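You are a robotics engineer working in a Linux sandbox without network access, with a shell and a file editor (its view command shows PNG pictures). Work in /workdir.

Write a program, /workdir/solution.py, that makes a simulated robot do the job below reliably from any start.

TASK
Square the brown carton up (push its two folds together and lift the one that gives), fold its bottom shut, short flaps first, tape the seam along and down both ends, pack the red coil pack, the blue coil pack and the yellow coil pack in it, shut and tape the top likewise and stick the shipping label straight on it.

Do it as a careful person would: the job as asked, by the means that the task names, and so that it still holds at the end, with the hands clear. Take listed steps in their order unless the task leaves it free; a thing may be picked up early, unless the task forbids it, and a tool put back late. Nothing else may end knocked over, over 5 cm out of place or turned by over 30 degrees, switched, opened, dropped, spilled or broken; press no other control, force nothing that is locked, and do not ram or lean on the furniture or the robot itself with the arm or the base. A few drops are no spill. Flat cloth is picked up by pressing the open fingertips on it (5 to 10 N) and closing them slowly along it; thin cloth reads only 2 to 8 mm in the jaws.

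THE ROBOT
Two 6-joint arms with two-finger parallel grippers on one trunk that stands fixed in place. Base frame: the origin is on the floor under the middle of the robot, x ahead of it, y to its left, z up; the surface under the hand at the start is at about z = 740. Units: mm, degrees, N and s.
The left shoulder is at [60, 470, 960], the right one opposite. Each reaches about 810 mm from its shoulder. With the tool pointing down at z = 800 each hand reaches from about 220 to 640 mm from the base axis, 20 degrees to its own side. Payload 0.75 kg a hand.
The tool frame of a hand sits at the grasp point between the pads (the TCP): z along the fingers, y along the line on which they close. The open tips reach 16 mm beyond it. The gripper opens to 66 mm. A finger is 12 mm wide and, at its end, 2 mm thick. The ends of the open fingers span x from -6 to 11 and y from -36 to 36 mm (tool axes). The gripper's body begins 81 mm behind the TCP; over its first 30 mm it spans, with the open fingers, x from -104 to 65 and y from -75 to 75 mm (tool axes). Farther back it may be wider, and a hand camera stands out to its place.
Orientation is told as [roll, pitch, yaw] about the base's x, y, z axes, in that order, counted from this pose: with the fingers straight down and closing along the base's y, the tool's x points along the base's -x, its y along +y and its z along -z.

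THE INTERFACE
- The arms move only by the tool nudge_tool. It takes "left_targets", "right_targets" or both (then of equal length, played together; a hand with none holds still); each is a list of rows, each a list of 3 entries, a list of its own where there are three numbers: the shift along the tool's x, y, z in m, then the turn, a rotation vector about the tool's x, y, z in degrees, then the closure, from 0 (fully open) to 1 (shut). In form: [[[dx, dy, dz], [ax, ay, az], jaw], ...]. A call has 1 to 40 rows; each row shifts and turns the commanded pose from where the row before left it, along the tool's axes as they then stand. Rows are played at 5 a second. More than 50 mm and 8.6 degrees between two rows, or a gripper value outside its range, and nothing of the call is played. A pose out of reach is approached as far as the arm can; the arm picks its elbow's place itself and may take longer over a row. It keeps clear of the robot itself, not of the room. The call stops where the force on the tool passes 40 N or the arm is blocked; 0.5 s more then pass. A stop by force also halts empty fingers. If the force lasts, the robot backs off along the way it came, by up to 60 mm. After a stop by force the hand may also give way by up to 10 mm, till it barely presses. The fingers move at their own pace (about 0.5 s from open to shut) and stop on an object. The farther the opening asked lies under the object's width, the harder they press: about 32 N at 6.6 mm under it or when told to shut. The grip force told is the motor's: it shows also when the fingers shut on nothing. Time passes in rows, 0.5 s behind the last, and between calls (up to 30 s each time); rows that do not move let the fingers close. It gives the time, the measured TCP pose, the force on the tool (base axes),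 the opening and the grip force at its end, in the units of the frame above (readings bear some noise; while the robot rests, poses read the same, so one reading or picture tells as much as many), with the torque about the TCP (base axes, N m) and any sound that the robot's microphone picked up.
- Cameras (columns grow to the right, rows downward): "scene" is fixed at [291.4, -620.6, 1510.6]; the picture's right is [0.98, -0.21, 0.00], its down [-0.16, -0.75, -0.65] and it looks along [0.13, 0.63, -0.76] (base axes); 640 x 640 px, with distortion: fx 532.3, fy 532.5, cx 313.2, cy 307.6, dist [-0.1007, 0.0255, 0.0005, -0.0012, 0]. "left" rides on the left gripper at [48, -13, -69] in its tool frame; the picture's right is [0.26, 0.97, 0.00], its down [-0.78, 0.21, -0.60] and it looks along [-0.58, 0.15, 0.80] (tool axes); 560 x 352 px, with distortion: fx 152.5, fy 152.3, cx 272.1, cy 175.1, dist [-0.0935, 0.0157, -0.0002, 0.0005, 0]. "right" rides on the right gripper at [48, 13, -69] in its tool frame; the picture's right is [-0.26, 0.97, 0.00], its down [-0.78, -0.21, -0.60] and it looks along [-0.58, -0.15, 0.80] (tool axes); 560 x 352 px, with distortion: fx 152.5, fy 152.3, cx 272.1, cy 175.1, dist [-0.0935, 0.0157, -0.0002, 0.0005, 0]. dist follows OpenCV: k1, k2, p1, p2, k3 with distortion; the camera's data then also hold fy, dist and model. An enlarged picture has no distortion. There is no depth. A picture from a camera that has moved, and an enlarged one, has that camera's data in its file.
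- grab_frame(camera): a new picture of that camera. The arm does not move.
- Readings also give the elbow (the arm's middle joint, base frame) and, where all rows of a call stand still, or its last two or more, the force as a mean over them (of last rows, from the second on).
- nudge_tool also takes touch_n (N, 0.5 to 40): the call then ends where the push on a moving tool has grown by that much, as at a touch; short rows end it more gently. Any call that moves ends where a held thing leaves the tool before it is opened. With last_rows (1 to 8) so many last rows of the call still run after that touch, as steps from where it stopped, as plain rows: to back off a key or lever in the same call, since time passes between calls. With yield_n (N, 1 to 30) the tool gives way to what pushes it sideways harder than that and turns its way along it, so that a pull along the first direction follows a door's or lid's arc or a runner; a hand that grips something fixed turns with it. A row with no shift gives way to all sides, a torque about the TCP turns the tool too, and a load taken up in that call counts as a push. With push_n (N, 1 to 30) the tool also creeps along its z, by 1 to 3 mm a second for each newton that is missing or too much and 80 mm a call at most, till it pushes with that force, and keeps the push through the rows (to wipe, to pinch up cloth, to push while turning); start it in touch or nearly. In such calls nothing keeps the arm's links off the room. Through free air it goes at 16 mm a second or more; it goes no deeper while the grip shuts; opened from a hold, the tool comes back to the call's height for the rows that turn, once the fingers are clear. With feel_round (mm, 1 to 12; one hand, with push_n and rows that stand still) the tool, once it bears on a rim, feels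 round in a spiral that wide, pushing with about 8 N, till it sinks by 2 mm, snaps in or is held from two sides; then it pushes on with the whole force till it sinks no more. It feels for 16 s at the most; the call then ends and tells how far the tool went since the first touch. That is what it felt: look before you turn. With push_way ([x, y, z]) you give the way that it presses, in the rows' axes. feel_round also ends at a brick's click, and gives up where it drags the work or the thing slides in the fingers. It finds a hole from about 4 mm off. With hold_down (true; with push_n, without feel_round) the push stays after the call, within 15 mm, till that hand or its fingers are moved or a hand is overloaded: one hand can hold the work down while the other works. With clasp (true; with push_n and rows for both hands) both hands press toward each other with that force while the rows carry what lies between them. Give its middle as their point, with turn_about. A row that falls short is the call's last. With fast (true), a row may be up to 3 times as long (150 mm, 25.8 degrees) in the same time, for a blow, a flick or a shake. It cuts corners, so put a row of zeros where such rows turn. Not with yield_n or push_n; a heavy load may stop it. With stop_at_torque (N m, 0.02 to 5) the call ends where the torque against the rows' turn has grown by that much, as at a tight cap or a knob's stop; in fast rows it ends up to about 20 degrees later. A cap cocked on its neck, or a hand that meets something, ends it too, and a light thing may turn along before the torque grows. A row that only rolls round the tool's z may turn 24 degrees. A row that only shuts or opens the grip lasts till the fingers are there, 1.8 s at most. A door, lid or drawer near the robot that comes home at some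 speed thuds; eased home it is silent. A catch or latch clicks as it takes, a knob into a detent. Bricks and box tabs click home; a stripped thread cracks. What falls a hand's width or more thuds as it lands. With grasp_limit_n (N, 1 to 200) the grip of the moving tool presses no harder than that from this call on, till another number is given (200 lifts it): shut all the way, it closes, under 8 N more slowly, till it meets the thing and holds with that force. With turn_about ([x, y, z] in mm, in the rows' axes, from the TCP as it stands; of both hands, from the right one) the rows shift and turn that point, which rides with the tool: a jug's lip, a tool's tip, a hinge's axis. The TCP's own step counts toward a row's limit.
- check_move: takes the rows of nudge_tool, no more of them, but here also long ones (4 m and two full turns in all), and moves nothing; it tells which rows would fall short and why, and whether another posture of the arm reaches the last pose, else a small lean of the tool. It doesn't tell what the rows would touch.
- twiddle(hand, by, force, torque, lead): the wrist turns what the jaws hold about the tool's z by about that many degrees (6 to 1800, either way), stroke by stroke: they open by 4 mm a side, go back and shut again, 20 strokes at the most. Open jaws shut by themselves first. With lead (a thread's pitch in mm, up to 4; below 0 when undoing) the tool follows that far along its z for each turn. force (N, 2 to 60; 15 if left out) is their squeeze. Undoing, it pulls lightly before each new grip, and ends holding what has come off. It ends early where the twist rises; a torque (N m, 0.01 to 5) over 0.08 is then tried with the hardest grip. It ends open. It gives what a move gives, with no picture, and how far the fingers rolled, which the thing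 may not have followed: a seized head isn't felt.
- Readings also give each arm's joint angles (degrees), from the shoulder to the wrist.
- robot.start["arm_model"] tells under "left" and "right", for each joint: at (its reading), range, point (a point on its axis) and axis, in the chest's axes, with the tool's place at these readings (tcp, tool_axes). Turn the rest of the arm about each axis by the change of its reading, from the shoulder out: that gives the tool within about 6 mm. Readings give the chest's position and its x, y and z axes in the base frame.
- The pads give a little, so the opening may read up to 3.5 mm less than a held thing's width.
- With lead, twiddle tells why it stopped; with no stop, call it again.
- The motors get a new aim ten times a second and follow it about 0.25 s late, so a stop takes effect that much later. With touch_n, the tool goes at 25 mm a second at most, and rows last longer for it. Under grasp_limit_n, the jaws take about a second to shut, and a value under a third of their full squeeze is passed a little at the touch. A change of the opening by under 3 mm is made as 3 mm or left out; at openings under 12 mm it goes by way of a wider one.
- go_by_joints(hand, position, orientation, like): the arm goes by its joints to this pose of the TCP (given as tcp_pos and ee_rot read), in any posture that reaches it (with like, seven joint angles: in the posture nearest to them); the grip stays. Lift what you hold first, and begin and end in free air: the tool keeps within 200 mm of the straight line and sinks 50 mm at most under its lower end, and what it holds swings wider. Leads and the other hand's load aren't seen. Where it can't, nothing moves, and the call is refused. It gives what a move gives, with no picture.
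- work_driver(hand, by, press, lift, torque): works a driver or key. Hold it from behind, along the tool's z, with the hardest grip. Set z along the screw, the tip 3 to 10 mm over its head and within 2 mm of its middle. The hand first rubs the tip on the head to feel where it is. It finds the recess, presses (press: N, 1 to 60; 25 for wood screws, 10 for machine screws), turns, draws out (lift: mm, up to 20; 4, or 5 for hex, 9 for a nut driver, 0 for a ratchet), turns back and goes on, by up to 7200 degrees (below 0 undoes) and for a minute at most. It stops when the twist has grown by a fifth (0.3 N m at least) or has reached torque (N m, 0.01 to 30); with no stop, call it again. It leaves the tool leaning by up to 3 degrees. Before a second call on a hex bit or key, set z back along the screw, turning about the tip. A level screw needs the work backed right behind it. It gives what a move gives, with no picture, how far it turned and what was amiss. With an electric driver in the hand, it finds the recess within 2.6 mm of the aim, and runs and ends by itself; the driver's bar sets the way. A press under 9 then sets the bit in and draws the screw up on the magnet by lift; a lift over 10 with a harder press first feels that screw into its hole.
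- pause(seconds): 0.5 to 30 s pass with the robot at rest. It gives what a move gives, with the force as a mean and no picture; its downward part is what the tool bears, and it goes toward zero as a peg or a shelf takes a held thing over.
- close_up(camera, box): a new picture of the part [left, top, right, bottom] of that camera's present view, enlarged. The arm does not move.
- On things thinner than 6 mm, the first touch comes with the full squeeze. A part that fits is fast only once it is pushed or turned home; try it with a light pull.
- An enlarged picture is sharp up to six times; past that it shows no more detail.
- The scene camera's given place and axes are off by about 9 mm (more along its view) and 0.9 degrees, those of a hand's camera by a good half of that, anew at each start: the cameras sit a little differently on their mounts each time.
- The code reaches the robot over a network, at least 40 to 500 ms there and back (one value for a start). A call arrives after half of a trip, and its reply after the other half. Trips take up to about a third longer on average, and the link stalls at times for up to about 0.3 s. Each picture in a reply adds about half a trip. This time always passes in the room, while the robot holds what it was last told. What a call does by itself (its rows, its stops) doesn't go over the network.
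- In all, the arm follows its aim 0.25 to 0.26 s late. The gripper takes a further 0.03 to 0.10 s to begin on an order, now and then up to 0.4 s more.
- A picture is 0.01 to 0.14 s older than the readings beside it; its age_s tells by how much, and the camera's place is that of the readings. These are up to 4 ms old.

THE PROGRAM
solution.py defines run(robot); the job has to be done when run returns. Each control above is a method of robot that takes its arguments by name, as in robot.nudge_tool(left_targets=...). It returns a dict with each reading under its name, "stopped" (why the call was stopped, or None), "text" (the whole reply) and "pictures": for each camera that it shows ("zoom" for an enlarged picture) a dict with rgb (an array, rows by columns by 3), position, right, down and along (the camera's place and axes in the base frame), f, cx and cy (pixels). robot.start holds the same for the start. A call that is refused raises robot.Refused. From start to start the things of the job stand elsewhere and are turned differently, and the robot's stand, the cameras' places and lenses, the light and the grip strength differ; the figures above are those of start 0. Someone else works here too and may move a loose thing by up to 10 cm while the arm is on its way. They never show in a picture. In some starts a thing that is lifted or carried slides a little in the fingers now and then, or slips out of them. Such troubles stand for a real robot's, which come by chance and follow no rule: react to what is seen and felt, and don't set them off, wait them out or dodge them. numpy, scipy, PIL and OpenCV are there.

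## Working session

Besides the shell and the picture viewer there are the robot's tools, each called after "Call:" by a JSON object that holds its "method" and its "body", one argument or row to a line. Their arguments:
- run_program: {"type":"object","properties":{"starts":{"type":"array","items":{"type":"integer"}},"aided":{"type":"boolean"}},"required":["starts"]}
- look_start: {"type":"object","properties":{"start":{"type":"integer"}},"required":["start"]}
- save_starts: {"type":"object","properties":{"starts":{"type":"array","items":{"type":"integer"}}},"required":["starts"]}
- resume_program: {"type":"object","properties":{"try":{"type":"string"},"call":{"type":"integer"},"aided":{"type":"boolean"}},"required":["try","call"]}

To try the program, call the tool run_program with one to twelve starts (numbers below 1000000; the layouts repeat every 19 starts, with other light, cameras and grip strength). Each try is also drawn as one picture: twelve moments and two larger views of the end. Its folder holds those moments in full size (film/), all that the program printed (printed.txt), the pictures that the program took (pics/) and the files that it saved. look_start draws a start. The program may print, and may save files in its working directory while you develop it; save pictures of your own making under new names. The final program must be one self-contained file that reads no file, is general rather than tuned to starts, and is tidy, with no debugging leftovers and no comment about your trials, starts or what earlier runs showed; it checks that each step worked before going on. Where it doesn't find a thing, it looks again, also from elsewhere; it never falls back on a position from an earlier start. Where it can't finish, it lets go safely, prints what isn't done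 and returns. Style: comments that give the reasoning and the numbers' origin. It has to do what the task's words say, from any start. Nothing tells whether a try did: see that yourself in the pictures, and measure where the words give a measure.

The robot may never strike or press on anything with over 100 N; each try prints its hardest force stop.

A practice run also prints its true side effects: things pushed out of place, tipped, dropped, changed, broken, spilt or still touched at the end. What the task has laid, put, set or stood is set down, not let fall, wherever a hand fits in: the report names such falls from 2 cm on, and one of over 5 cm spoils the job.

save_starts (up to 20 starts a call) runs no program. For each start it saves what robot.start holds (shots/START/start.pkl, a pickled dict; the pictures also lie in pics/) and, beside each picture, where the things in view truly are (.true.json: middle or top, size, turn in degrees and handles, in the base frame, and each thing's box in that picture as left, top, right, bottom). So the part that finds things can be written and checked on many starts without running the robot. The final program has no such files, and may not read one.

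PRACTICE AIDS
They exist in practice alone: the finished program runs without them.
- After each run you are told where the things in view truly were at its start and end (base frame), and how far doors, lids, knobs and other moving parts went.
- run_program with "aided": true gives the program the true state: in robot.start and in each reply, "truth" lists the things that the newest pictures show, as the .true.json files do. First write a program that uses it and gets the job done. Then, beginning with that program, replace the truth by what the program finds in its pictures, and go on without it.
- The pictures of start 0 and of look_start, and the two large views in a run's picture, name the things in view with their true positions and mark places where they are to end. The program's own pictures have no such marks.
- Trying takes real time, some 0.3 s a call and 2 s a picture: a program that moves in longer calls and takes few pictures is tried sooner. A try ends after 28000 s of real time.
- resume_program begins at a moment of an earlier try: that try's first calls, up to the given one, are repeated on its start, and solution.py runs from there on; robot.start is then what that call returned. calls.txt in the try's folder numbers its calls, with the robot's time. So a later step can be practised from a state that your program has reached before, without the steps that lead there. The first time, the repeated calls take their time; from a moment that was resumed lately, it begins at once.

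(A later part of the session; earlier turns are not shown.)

```bash
cd /workdir && ls && wc -l parts/*.py
```

```text
__pycache__
brief.sh
build.sh
dry.py
dryall.sh
film.sh
job.py
last.sh
parts
pics
runs
shots
solution.py
src
start0
tmp
tools.py
   143 parts/10_geometry.py
   128 parts/20_arm.py
   137 parts/30_shapes.py
   300 parts/40_seeing.py
   124 parts/50_room.py
   304 parts/60_motion.py
   378 parts/70_poses.py
    87 parts/75_roller.py
   643 parts/80_job.py
  2244 total
```

```bash
cd /workdir && cat parts/80_job.py
```

```text
# ----------------------------------------------------------------------------------- the job

# Each thing in the middle of the part of the table where the search for it begins, the masks that
# it is known by, and the hand on whose side it lies.
Sought = namedtuple('Sought', 'thing masks hand')
SOUGHT = {'gun': Sought(GUN.moved(400, -560, -90), gun_masks, 'right'),
          'label': Sought(LABEL.moved(600, -290, 0), label_masks, 'right'),
          **{colour: Sought(PACK.moved(390, 220, 0), partial(pack_masks, colour=colour), 'left') for colour in COLOURS},
          'tray': Sought(TRAY, tray_masks, 'left')}
TRIES = 5
FACING = range(-100, -79, 5)                   # the carton's yaws with a long wall toward the robot


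class Job:
    def __init__(self, robot):
        self.body = Body(robot)
        self.room = self.body.room
        self.things = {}
        self.handle_width = self.gun_home = None
        self.hold = (GUN_SWING, 0)             # how the gun last lay in the hand
        self.views = []                        # the last pictures of the carton
        self.or_else = []                      # how else it may stand, if a step was broken off

    @property
    def carton(self):
        return self.things['carton']

    def note(self, name, thing):
        self.things[name] = thing
        self.room.things[name] = thing.bulk()
        return thing

    def locate(self, name, near, span, turn, views=(), hand=None):
        """Find a thing within `span` mm and `turn` degrees of `near`: in the given views, else from above,
        else from other sides and farther round."""
        masks, hand = SOUGHT[name].masks, hand or SOUGHT[name].hand
        thing = find(near, views, masks, span, turn) if views else None
        for distance, least, side in ((280, 0, None), (300, 20, 180), (360, 20, 90), (360, 20, 270)):
            if thing is None:
                view = self.body.look_at(hand, near.shape(), distance, range(least, 55, 15), side)
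                thing = find(near, [view], masks, span, turn)
                span, turn = max(span, 200), max(turn, 60)
        if thing is None:
            raise Trouble(f'the {name} is not to be seen')
        return self.note(name, thing)

    def calibration_views(self, hand, target):
        """Seven pictures of the target from postures that differ as much as they can."""
        body = self.body
        postures = body.viewpoints(hand, target, 340, (10, 20, 30, 40))[0]
        postures = postures[(postures[:, 4] > 0) & (np.abs(postures[:, [3, 5]]).max(1) < 125)]
        if len(postures) < 7:
            raise Trouble(f'the {hand} camera cannot get round the carton')
        chosen = [body.arms[hand].aim]
        for _ in range(7):
            gaps = np.linalg.norm((postures[:, None] - chosen) * vec(2, 2, 2, 1, 1.5, 0.7), axis=2)
            chosen.append(postures[gaps.min(1).argmax()])
        views, waiting = [], chosen[1:]
        while waiting:
            waiting.sort(key=lambda q: np.abs(q - body.arms[hand].aim).sum())
            body.travel(hand, waiting.pop(0))
            views.append(body.look(hand))
        return views

    def stand_back(self, hand):
        """Raise a hand on its own side, looking down on that side of the table."""
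        self.body.approach(hand, [Pose(vec(400, -330 * SIDE[hand], 1060), FINGERS_DOWN)])

    def survey(self):
        """Learn the robot's errors on the flat carton, then find the other things and the free table."""
        body = self.body
        views = [body.view(camera, picture) for camera, picture in body.robot.start['pictures'].items()]
        self.stand_back('right')
        for _ in range(3):
            scores = [view.mask('card') - 2.0 * view.mask('table') for view in views]
            carton = search(Carton(420, -170, -90, wall=2), views, scores, 220, 50)[0]
            views = []
            for hand in HANDS:
                views += self.calibration_views(hand, carton.point(-120 if hand == 'left' else 40, 0, 0))
                self.stand_back(hand)
                views.append(body.look(hand))
            views.append(body.look('scene'))
            errors, carton, agreement = calibrate(views, carton)
            if np.mean(np.greater(agreement, 50)) > 0.85:
                break
            # The carton was moved meanwhile, or is not where it was thought to be.
            views = [body.look(camera) for camera in (*HANDS, 'scene')]
        else:
            raise Trouble('the flat carton is not to be seen')
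        body.adopt(errors)
        self.note('carton', carton)
        for name in ('gun', 'label', *COLOURS):
            thing, _, hand = SOUGHT[name]
            self.locate(name, thing, 240, 45, [view for view in views if view.camera in (hand, 'scene')])
        packs = np.mean([(pack.x, pack.y, pack.yaw) for pack in map(self.things.get, COLOURS)], 0)
        self.locate('tray', TRAY.moved(*packs), 60, 10, [view for view in views if view.camera != 'right'])
        self.room.map_table(views)

    def measure(self, *expected):
        """Look at the carton from above and from both ends, and take note of its place and its hinges' angles.
        Of several ways that it is expected to stand, the one counts that fits best."""
        body, expected = self.body, expected or [self.carton]
        self.room.things['carton'] = sum((carton.bulk() for carton in expected), Boxes())
        free = [hand for hand, arm in body.arms.items() if not arm.holds]
        shape, yaw = expected[0].shape(), expected[0].yaw
        for span, aside in ((0, 20), (130, -20), (200, 50)):
            self.views = [body.look_at(free[-1], shape, 390, (0, 12, 24)),
                          body.look_at(free[-1], shape, 390, (35, 45, 55), yaw - aside),
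                          body.look_at(free[0], shape, 390, (25, 35, 45, 55), yaw + 180 + aside)]
            fits = [find_carton(carton, self.views, self.room, reach) for carton in expected for reach in {0, span}]
            found, share = max(fits, key=lambda fit: fit[1])
            if share > 0.75:
                self.or_else = []
                return self.note('carton', found)
        raise Trouble('the carton does not look as it should')

    def approach(self, run, name='carton'):
        """Bring the hands to the first poses of their runs, and make sure that nobody has moved the
        thing meanwhile: then a camera would see the table where it is thought to be."""
        for hand, poses in run.items():
            self.body.approach(hand, poses)
        points = self.things[name].shape().samples(25)
        for view in map(self.body.look, (*run, 'scene')):
            if view.read(ndimage.binary_erosion(view.mask('table'), iterations=4), points).mean() > 0.05:
                raise Trouble(f'the {name} has been moved')

    # ------------------------------------------------------------------------ squaring it up

    def grip_gun(self):
        """Take the lying gun's handle between the fingers."""
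        body = self.body
        gun = self.locate('gun', self.things['gun'], 130, 40)
        self.approach({'right': [gun_pick(gun, 90, opening=OPEN), gun_pick(gun)]}, 'gun')
        body.go('right', gun_pick(gun, 30))
        body.go('right', gun_pick(gun), step=8, settle=1)
        self.handle_width = body.grip('right', 0)
        if not 14 < self.handle_width < 28:
            raise Trouble("the fingers missed the gun's handle")
        self.gun_home = self.gun_home or gun
        return gun

    def release_gun(self, gun):
        self.body.grip('right', 54)
        self.body.go('right', gun_pick(gun, 110))
        found = self.locate('gun', gun, 130, 40, [self.body.look('right')])
        if np.linalg.norm(found.centre - gun.centre) > 25 or abs(found.yaw - gun.yaw) > 15:
            raise Trouble('the gun does not lie where it was to')

    def slide_gun(self, target):
        gun = self.grip_gun()
        self.body.go('right', gun_pick(target, 1), step=8, turn=3, settle=1)
        self.release_gun(target)

    def move_gun_aside(self):
        self.slide_gun(gun_berth(self.room, self.gun_home or self.things['gun'], self.carton))

    def place_flat_carton(self):
        """Push the flat carton to where both hands have room to square it and to take it up."""
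        def runs(carton):
            return [*squaring_runs(carton), clasp_runs(opened(carton), BOTTOM_UP, 0)]

        body = self.body
        target = best_stand(stands(self.room, self.carton, FACING, runs), self.carton)
        for _ in range(8):
            here, there = (room_for(self.room, runs(carton), HERE)[0] for carton in (self.carton, target))
            run, after = best_push(self.room, self.carton, target)
            if here > min(there - 5, 12) or run is None:
                return
            (hand, (_, beside, *pushing, above)), = run.items()
            self.approach(run)
            body.go(hand, beside, step=10, settle=1)
            body.go(hand, *pushing, step=6)
            body.go(hand, above)
            self.measure(after)

    def square(self):
        """Push the folds together till the right one gives, and swing it up and well past the right angle."""
        if self.carton.wall < 8:
            self.place_flat_carton()
        body, carton, start = self.body, self.carton, self.carton.wall
        if 79 < start < 100:
            return
        self.approach(squaring_runs(carton)[0])
        beside = {'left': fold_stop(carton, 10), 'right': fold_lifter(carton, start, 10)}
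        body.move({hand: [shifted(pose, Z * 5)] for hand, pose in beside.items()}, step=10)
        # The folds are only a few mm high, and fingertips that press on the table stick to it.
        fix = {'right': np.zeros(3), **body.feel_down(beside if start < 8 else {'left': beside['left']})}

        def at_folds(left, right):
            return {'left': [shifted(pose, fix['left']) for pose in left], 'right': [shifted(pose, fix['right']) for pose in right]}

        body.move(at_folds([fold_stop(carton, 10, 1), fold_stop(carton, 3, 1), fold_stop(carton, -10, -1)],
                           [fold_lifter(carton, start, gap, up) for gap, up in ((10, 1), (3, 1), (-3, -0.5))]), step=3, settle=2)
        # The hands were sent 10 and 3 mm into their folds, and are held back by as much between them.
        found = {'left': body.left.offset @ carton.along + 10, 'right': body.right.offset @ carton.along - 3}
        if abs(found['left'] - found['right']) > 8:
            raise Trouble('the fingers are not on the folds')
        fix = {hand: fix[hand] + carton.along * found[hand] for hand in HANDS}
        # (angle to reach, N toward the hinge, N round it). Pressing toward the hinge keeps the fingers in the
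        # fold and the carton on the table; the left hand leans away from its wall, and leaves before it is met.
        for end, inward, onward in ((12, 16, 0), (30, 10, 0), (50, 8, 0), (72, 8, 0), (90, 6, 0), (110, 5, 0), (126, 4, 3), (OVERBENT, 3, 5)):
            if end > start:
                walls = np.linspace(start, end, 6)[1:]
                spoke = about(2, carton.yaw) @ about(1, -walls[2])
                body.right.push = (spoke @ vec(-inward, 0, onward), TIP_EDGE)
                if end == 90:
                    body.go('left', fold_stop(carton, 25, 30, 30), fold_stop(carton, 145, 190, 30))
                stops = [fold_stop(carton, -8, -1) if end < 50 else fold_stop(carton, -4, 0, np.interp(wall, [30, 50], [16, 30])) for wall in walls]
                paths = at_folds(stops, [fold_lifter(carton, wall) for wall in walls])
                body.move(paths if end < 90 else {'right': paths['right']}, step=6)
                if body.right.offset @ spoke[:, 0] < -9:
                    raise Trouble('the fingers slipped off the fold')
                start = end
        body.pause(10)                         # the creases take a few seconds to set
        body.relax()
        body.go('right', *(shifted(fold_lifter(carton, wall), fix['right']) for wall in range(130, 84, -5)), step=8)
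        body.shift('right', carton.along * 90 + Z * 20)
        if not 79 < self.measure(opened(carton)).wall < 100:
            raise Trouble('the carton is not square')

    def tumble(self, tumble, after):
        """Give the carton a quarter turn in the air, and set it down as `after`."""
        body, before = self.body, self.carton
        coming, leaving = clasp_runs(before, tumble, 0), clasp_runs(after, tumble, 1)
        self.approach({hand: coming[hand] + leaving[hand][::-1] for hand in HANDS})
        start, end = before.centre, after.centre
        for gap, step in ((14, 12), (0, 8)):
            body.move(both(clasp, (tumble, start, before.yaw, 0, gap)), step=step)
        for hand, arm in body.arms.items():
            arm.push = (-SIDE[hand] * heading((before.yaw + after.yaw) / 2) * 10 + Z * 1.1, FINGERTIP)
        body.move(both(clasp, (tumble, start, before.yaw)), settle=4)
        if abs((body.right.offset - body.left.offset) @ before.along) > 12:
            raise Trouble('the fingers are not on the end walls')
        self.or_else = [after]
        # At 915 the flaps' tips swing clear of the table.
        way = [(at_height(start, max(start[2] + 30, 880)), before.yaw, 0)]
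        way += [(at_height(start + (end - start) * t, 915 if t < 1 else max(end[2] + 30, 860)), before.yaw + (after.yaw - before.yaw) * t, t)
                for t in np.linspace(0, 1, 7)[1:]]
        body.move(both(clasp, *((tumble, *stage) for stage in way)), step=10, turn=4)
        body.move(both(clasp, (tumble, end - Z * 4, after.yaw, 1)), step=6, settle=1)
        body.relax()
        body.move(both(clasp, (tumble, end, after.yaw, 1, 12), (tumble, end + Z * 70, after.yaw, 1, 25)), step=8)
        self.measure(after)

    def stand_bottom_up(self):
        def runs(carton):
            return [clasp_runs(carton, BOTTOM_UP, 1), *folding_runs(carton)]

        if self.carton.lying:
            standing = Carton(0, 0, 0, lying=False, wall=self.carton.wall)
            self.tumble(BOTTOM_UP, best_stand(stands(self.room, standing, (-90, -80), runs), self.carton))
        self.true_up()

    # ------------------------------------------------------------------------ shutting an end

    def true_up(self):
        """Squeeze the standing sleeve across its longer diagonal. A few degrees out of square,
        the short flaps would catch on the long ones."""
        body = self.body
        for _ in range(3):
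            carton, squared = self.carton, replace(self.carton, wall=91)
            if carton.wall > 87.5:
                return
            self.approach(both(corner_cradle, (carton, 45, 60), (carton, 30), (squared,)))
            body.move(both(corner_cradle, (carton, 30)))
            body.move(both(corner_cradle, (squared,)), step=5, settle=4)
            body.move(both(corner_cradle, (squared, 25)), step=5)
            body.move(both(corner_cradle, (squared, 45, 60)))
            self.measure(squared)
        raise Trouble('the carton does not stay square')
< truncated lines 271-344 >
...pairwise(way):
            for hand, arm in body.arms.items():
                arm.push = (-SIDE[hand] * heading((before.yaw + after.yaw) / 2) * 6, FINGERTIP)
            body.move(both(squeeze, (after,)), step=10, turn=4, settle=3 * (before is way[0]))
        body.relax()
        body.move(both(squeeze, (way[-1], 15), (way[-1], 20, 60)))
        self.measure(way[-1])

    def bring(self, yaws, runs_for, cargo=(), avoid=Boxes()):
        """Slide the carton to where there is room for runs_for(carton), unless it stands there."""
        for slack in (3, 6, 9):
            here = min(room_for(self.room, runs_for(self.carton), HERE, cargo), room_for_carton(self.room, self.carton, HERE, avoid))[0]
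            there, stops = (here, ()) if here > 10 else best_slide(self.room, self.carton, yaws, runs_for, cargo, avoid)
            if here > there - slack:
                break
            self.slide(*stops)
        return self.carton

    # -------------------------------------------------------------------------------- taping

    def weigh_gun(self):
        """See how the gun lies in the hand, and have the arm allow for it. Returns its swing and slide."""
        arm = self.body.right
        self.hold = find_held_gun(self.body.look('right')) or self.hold
        if arm.width < 10:
            raise Trouble('the gun is not in the hand')
        held = gun_in_hand(*self.hold)
        arm.load, arm.cargo = (GUN_WEIGHT, held.p + held.R @ GUN_BALANCE), gun_cargo(held)
        return self.hold

    def take_gun(self):
        """Lift the gun and let it swing down in the fingers. It stops at about 53 degrees from the level,
        so tilting the hand adds to the swing."""
        body, gun = self.body, self.grip_gun()
        del self.room.things['gun']
        body.right.holds, body.right.load = 'gun', (GUN_WEIGHT / 2, FINGERTIP)
        body.go('right', *(gun_raised(gun, angle) for angle in (15, 30, 45)), step=12)
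        body.right.load = (GUN_WEIGHT, Z * 110)
        tilt = 0
        for _ in range(4):
            body.go('right', gun_raised(gun, 50, 80, tilt), step=15, turn=3, settle=3)
            missing = GUN_SWING - self.weigh_gun()[0]
            if missing < 3:
                break
            tilt = min(tilt + missing, 45)
        body.go('right', gun_raised(gun, 50, 80))

    def put_gun(self):
        """Stand the gun on its nose and lay it down about that, where it lay."""
        body, gun = self.body, self.things['gun']
        tilt = max(self.weigh_gun()[0] - 55, 0)
        body.approach('right', [gun_raised(gun, 55, 70), gun_raised(gun, 55, 0, tilt), gun_pick(gun)])
        body.go('right', gun_raised(gun, 55, 15, tilt), step=12)
        body.right.load = (GUN_WEIGHT / 2, FINGERTIP)
        body.go('right', *(gun_raised(gun, angle, 0, tilt * angle / 55) for angle in (55, 45, 35, 25, 15, 6)), step=8)
        body.right.unload()
        body.go('right', gun_pick(gun), step=5, settle=2)
        self.note('gun', gun)
        self.release_gun(gun)

    def tape(self):
        """Run the gun up the right end, along the seam and down the left end, and cut. The left hand holds
        the flaps shut until the tape does, and then the carton."""
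        body, carton = self.body, self.carton
        self.approach(taping_runs(carton)[0])
        roller = Roller(body, carton, self.weigh_gun(), self.handle_width)
        body.go('left', flap_holder(carton, 40), step=6)
        for up, force in ((3, 4), (0, 8)):
            body.left.push = (-Z * force, FINGERTIP)
            body.go('left', flap_holder(carton, up), step=6, settle=2)
        if abs(body.left.offset[2]) > 14:
            raise Trouble('the fingers do not hold the flaps shut')
        roller.climb()
        roller.go(-50, ON_TOP, -18, (2, 7), 2, trim=Y)
        body.left.push = NO_FORCE
        body.shift('left', Z * 15, step=5)
        body.shift('left', Z * 25 + carton.across * 40 - carton.along * 20)
        self.note('carton', replace(carton, flaps=SHUT))
        body.approach('left', taping_runs(carton)[1]['left'])
        body.go('left', carton_holder(carton, 0), step=8)
        body.left.push = (-Z * 7, FINGERTIP)
        body.shift('left', 0, settle=3)
        roller.finish()
        body.relax()
        body.shift('left', Z * 80 + Y * 40)
        body.go('right', roller.pose(ON_WALL + 32, 62, -40), roller.pose(0, 82, -20), step=20)

    def seal(self):
        if is_taped(self.carton, self.views):
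            return
        self.bring(range(-55, -14, 5), taping_runs, [('right', gun_cargo(gun_in_hand(GUN_SWING)))])
        self.take_gun()
        self.tape()
        self.put_gun()
        if not is_taped(self.measure(), self.views):
            raise Trouble('the tape does not cover the seam and both ends')

    def return_gun(self):
        """Slide the gun back to where it was found, with the carton clear of that place and of the way to the label."""
        to_label = swept_by('right', peeling_run(self.things['label'])[:3:2], UPRIGHT + TOP + 15)
        self.bring(range(-100, -29, 10), labelling_runs, avoid=self.gun_home.bulk() + to_label)
        self.slide_gun(self.gun_home)

    # ------------------------------------------------------------------------------- packing

    def lay_on_side(self):
        """The first of two quarter turns from bottom up to top up."""
        def runs(carton):
            return [clasp_runs(carton, BACK_DOWN, 1), clasp_runs(carton, TOP_UP, 0)]

        if not self.carton.lying:
            self.bring(FACING, lambda carton: [clasp_runs(carton, BACK_DOWN, 0)])
            lying = Carton(0, 0, 0, flaps=SHUT)
            self.tumble(BACK_DOWN, best_stand(stands(self.room, lying, (-90, -80), runs), self.carton))

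    def stand_upright(self):
        """The second: to a place that leaves room to hand the packs over."""
        def runs(carton):
            return [clasp_runs(carton, TOP_UP, 1), *packing_runs(carton)]

        if not self.carton.lying:
            return
        upright = Carton(0, 0, 0, lying=False, other_flaps=SHUT)
        candidates = stands(self.room, upright, (-90, -80), runs)
        options = [best_stand(candidates, upright.moved(380, y, -90), 0.1) for y in (-160, -220, -280)]
        self.tumble(TOP_UP, max(options, key=lambda carton: min(relay_spot(self.room.supposing('carton', carton))[0], 10)))

    def take_pack(self, hand, colour):
        body, arm = self.body, self.body.arms[hand]
        pack = self.locate(colour, self.things[colour], 130, 40, hand=hand)
        self.approach(packing_run(hand, pack.centre, pack.axes, 70), colour)
        # The open fingers have only 6 mm to spare on each side, hence a second look from close by.
        pack = find(pack, [body.look(hand)], SOUGHT[colour].masks, 8, 6) or pack
        body.go(hand, pack_grip(pack.centre, pack.axes, 35), step=10, settle=1)
        body.go(hand, shifted(pack_grip(pack.centre, pack.axes), -at_height(arm.offset, 0)), step=8, settle=1)
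        if not 46 < body.grip(hand, 0) < 60:
            raise Trouble(f'the fingers missed the {colour} pack')
        del self.room.things[colour]
        tool = arm.goal
        held = Pose(tool.R.T @ (pack.centre - tool.p), tool.R.T @ pack.axes)
        arm.holds, arm.load, arm.cargo = colour, (PACK_WEIGHT, held.p), cargo_balls(PACK.body.placed(held.p, held.R), 27)
        body.go(hand, pack_grip(pack.centre, pack.axes, 70), step=15)

    def set_pack_down(self, hand, centre, axes, height):
        """Lower the held pack till it stands, and let go."""
        body, arm = self.body, self.body.arms[hand]
        above, near, down = (pack_grip(centre, axes, up) for up in (height, 20, -3))
        body.go(hand, near, step=12, settle=1)
        lack = -at_height(arm.offset, 0)
        body.go(hand, shifted(down, lack), step=6, settle=2)
        if arm.offset[2] > 16 or arm.width < 40:
            raise Trouble('a pack has not gone down')
        arm.unload()
        body.grip(hand, OPEN)
        body.go(hand, above, step=15)

    def park_pack(self, hand):
        """Set the held pack down where both hands reach it."""
        colour, spot = self.body.arms[hand].holds, relay_spot(self.room)[1]
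        self.body.approach(hand, [pack_grip(spot.centre, spot.axes, up) for up in (70, 0)])
        self.set_pack_down(hand, spot.centre, spot.axes, 70)
        self.note(colour, spot)

    def pack(self, colour):
        """The left hand alone reaches the tray and the right alone the carton's floor, so the pack goes by way of the table."""
        if colour not in self.room.things:
            return
        pack = self.things[colour]
        self.bring(FACING, packing_runs)
        if room_for(self.room, [packing_run('right', pack.centre, pack.axes, 70)], HERE, but=(colour, 'tray'))[0] < 0:
            self.take_pack('left', colour)
            self.park_pack('left')
            self.stand_back('left')
        self.take_pack('right', colour)
        slot = pack_slot(self.carton, SLOTS[colour])
        self.approach({'right': [pack_grip(*slot, up) for up in (170, 60, 0)]})
        self.set_pack_down('right', *slot, 170)
        self.measure()

    # ----------------------------------------------------------------------------- labelling

    def take_label(self):
        """Pinch the end that overhangs the feeder, and peel the label up and back off its backing."""
        body = self.body
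        if body.right.holds:
            return
        label = self.locate('label', self.things['label'], 130, 40)
        _, before, astride, *peeling = run = peeling_run(label)
        self.approach({'right': run}, 'label')
        body.go('right', before, step=10, settle=1)
        body.go('right', shifted(astride, -body.right.offset), step=5, settle=1)
        body.grip('right', 0)
        body.go('right', *peeling, step=5, settle=1)
        view = body.look('right')
        if view.read(view.light > BRIGHT[0], label.shape().samples(15)).mean() > 0.5:
            raise Trouble('the label is still on its feeder')
        body.right.holds, body.right.cargo = 'label', cargo_balls(block(0, -20, 65, (LABEL_WIDTH, 60, 100)))

    def lay_label(self, place):
        """The label hangs from the fingers. Its far end is touched down first, and the rest laid round that."""
        body = self.body
        body.go('right', label_grip(place, -3, 100, 40, 0), step=10, settle=2)
        at = partial(label_grip, place.moved(*(place.centre - body.right.offset)[:2], place.yaw), pitch=40)
        body.go('right', *(at(LABEL_LENGTH / 2 - math.sqrt(98 ** 2 - up ** 2), up, opening=0) for up in (75, 55, 30, 4)), step=4, settle=1)
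        body.right.unload()
        body.go('right', at(-41, 6, opening=8), settle=3)
        body.go('right', at(-90, 7, opening=8), step=3)
        body.go('right', at(-100, 50, opening=8))

    def stick_label(self):
        if self.body.right.holds:
            self.approach(labelling_runs(self.carton)[0])
            self.lay_label(label_place(self.carton))

    def press_label(self):
        """Smooth the label down with both fingertips, along its middle and along its edges, and see that it lies straight."""
        body, label = self.body, label_place(self.carton)
        for opening in (16, 54):
            wiper = partial(label_wiper, label, opening=opening)
            body.approach('right', [wiper(45, 40), wiper(-48, 0)])
            body.go('right', wiper(45, 4), step=8)
            body.right.push = (-Z * 6, TIP_EDGE)
            body.go('right', wiper(45, 0), settle=4)
            body.go('right', wiper(-48, 0), step=5, settle=2)
            body.relax()
            body.go('right', wiper(-48, 15), step=3)
            body.go('right', wiper(-48, 45))
        label = label_place(self.measure())
        found = find(label, self.views, partial(label_masks, z=label.z), 40, 20)
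        if found is None or abs(found.yaw - label.yaw) > 5:
            raise Trouble('the label is not seen straight on the carton')

    # ------------------------------------------------------------------------- the whole job

    def withdraw(self):
        for hand in HANDS:
            self.stand_back(hand)

    def recover(self):
        """After a step has gone wrong: get the hands free, see how the carton stands, and put the gun or a pack down."""
        body = self.body
        body.relax()
        for hand, arm in body.arms.items():
            if arm.holds not in (None, 'label') and arm.width < 10:
                # It has slipped out, so it is to be sought below the hand.
                self.note(arm.holds, self.things[arm.holds].moved(*arm.tip[:2], self.things[arm.holds].yaw))
                arm.unload()
            with contextlib.suppress(Trouble):
                body.back_off(hand)
        self.withdraw()
        if 'carton' in self.things:
            self.measure(self.carton, *self.or_else)
        for hand, arm in body.arms.items():
            if arm.holds == 'gun':
                self.put_gun()
            elif arm.holds in COLOURS:
                self.park_pack(hand)

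    def attempt(self, what, step):
        """Each step begins from what is seen, so it can be begun again."""
        for again in range(TRIES):
            try:
                if again:
                    self.recover()
                step()
                return True
            except Trouble as trouble:
                print(f'{what}: {trouble}')
        return False

    def give_up(self):
        with contextlib.suppress(Trouble):
            self.recover()
            if self.body.right.holds == 'label':
                self.body.approach('right', [label_grip(self.things['label'], along, up, 40, 0) for along, up in ((-3, 130), (-41, 4))])
                self.lay_label(self.things['label'])
            self.withdraw()

    def steps(self):
        def shutting(end):
            return [(f"fold the {end}'s short flaps", self.crease), (f"fold the {end}'s long flaps", self.fold),
                    (f'tape the {end}', self.seal)]

        return [('find the things', self.survey), ('move the gun aside', self.move_gun_aside), ('square the carton up', self.square),
                ('stand it bottom up', self.stand_bottom_up), *shutting('bottom'),
                ('lay it on its side', self.lay_on_side), ('stand it upright', self.stand_upright),
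                *((f'pack the {colour} pack', partial(self.pack, colour)) for colour in COLOURS), *shutting('top'),
                ('put the gun back', self.return_gun), ('take the label', self.take_label), ('stick it on', self.stick_label),
                ('press it down', self.press_label), ('take the hands away', self.withdraw)]


def run(robot):
    job = Job(robot)
    steps = job.steps()
    for done, (what, step) in enumerate(steps):
        if not job.attempt(what, step):
            job.give_up()
            print('Not done:', '; '.join(what for what, _ in steps[done:]))
            return
    print('The carton is packed, taped and labelled.')
```

```bash
cd /workdir && sed -n 268,348p parts/80_job.py
```

```text
            body.move(both(corner_cradle, (squared, 45, 60)))
            self.measure(squared)
        raise Trouble('the carton does not stay square')

    def crease(self):
        """Bend both short flaps in as far as they go, and hold them there. They spring back to about 72 degrees."""
        body, carton = self.body, self.bring(FACING, folding_runs)
        self.approach(folding_runs(carton)[0])
        body.move(both(short_flap, (carton, 0, 8)), step=15)
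        for start, end, force in ((0, 50, 2), (50, 95, 2.5), (95, 120, 4)):
            for hand, arm in body.arms.items():
                arm.push = ((-SIDE[hand] * carton.along * cos(end) - Z * sin(end)) * force, FINGERTIP)
            body.move(both(short_flap, *((carton, angle) for angle in np.linspace(start, end, 4))), step=8, settle=1)
        body.pause(8)
        body.relax()
        body.move(both(short_flap, *((carton, angle, 8) for angle in np.linspace(120, 36, 5))), step=12)
        body.move({hand: [shifted(arm.goal, Z * 50 + SIDE[hand] * carton.along * 60)] for hand, arm in body.arms.items()})
        if min(self.measure(replace(carton, flaps=(72, 72, 0, 0))).flaps[:2]) < 58:
            raise Trouble('a short flap is not creased')

    def pinch_flap(self, hand, angle):
        body = self.body
        body.go(hand, long_flap(hand, self.carton, angle, 0, 50), step=12)
        if body.grip(hand, 0) < 1.2:
            raise Trouble('the fingers missed a long flap')

    def bend_flap(self, hand, start, end, force):
        arm = self.body.arms[hand]
        arm.push = (-Z * force, FINGERTIP)
        angles = np.linspace(start, end, int(abs(end - start)) // 7 + 2)
        self.body.go(hand, *(long_flap(hand, self.carton, angle) for angle in angles), step=6, turn=3)
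        if arm.width < 1.2 or np.linalg.norm(arm.offset) > 22:
            raise Trouble('a long flap does not follow the fingers')

    def fold(self):
        """Fold the long flaps over the short ones. Those stand up far enough to jam them, so the right
        hand holds them down until the far flap has them covered."""
        body, carton = self.body, self.bring(FACING, folding_runs)
        near, far = np.clip(carton.flaps[2:], 0, 50)
        _, wedging, pinching = folding_runs(carton)
        if far < 20:
            self.approach({**wedging, 'left': pinching['left']})
            body.go('right', wedge(carton, 12, 50), step=15)
            body.grip('right', OPEN)
            body.right.push = (-Z * 2, FINGERTIP)
            body.go('right', wedge(carton, -18), step=4, settle=2)
        else:
            self.approach({'left': [long_flap('left', carton, far, 60, 50), *pinching['left']]})
        self.pinch_flap('left', far)
        self.bend_flap('left', far, 60, 3)
        if far < 20:
            body.right.push = NO_FORCE
            body.go('right', wedge(carton, -18, 40), wedge(carton, 100, 40), step=15)
        self.bend_flap('left', 60, CREASED, 3)
        body.approach('right', [long_flap('right', carton, near, 60, 50), *pinching['right']])
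        self.pinch_flap('right', near)
        self.bend_flap('right', near, 52, 3)
        self.bend_flap('left', CREASED, 48, 1)    # out of the way of the right hand's lower finger
        self.bend_flap('right', 52, CREASED, 4)
        body.pause(6)
        body.relax()
        for state in ((50, 0, 0), (46, 0, 25), (46, 60, 25)):
            body.move(both(long_flap, (carton, *state)), step=10, settle=1)
        if min(self.measure(replace(carton, flaps=LOOSE)).flaps[2:]) < 20:
            raise Trouble('a long flap is not creased')

    def slide(self, *stops):
        """Slide the standing carton through the stops between the hands. They are slippery, so it follows
        only along its length or turning on the spot."""
        body, way = self.body, [self.carton]
        for stop in stops:
            begin, end = ((carton.x, carton.y, carton.yaw) for carton in (way[-1], stop))
            way += [stop.moved(*place) for place in np.linspace(begin, end, int(abs(end[2] - begin[2])) // 15 + 2)[1:]]
        self.approach({hand: squeeze_runs(way[0])[hand] + [squeeze(hand, carton) for carton in way] for hand in HANDS})
        body.move(both(squeeze, (way[0], 15)))
        body.move(both(squeeze, (way[0],)), step=8)
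        for before, after in itertools.pairwise(way):
            for hand, arm in body.arms.items():
                arm.push = (-SIDE[hand] * heading((before.yaw + after.yaw) / 2) * 6, FINGERTIP)
            body.move(both(squeeze, (after,)), step=10, turn=4, settle=3 * (before is way[0]))
        body.relax()
```

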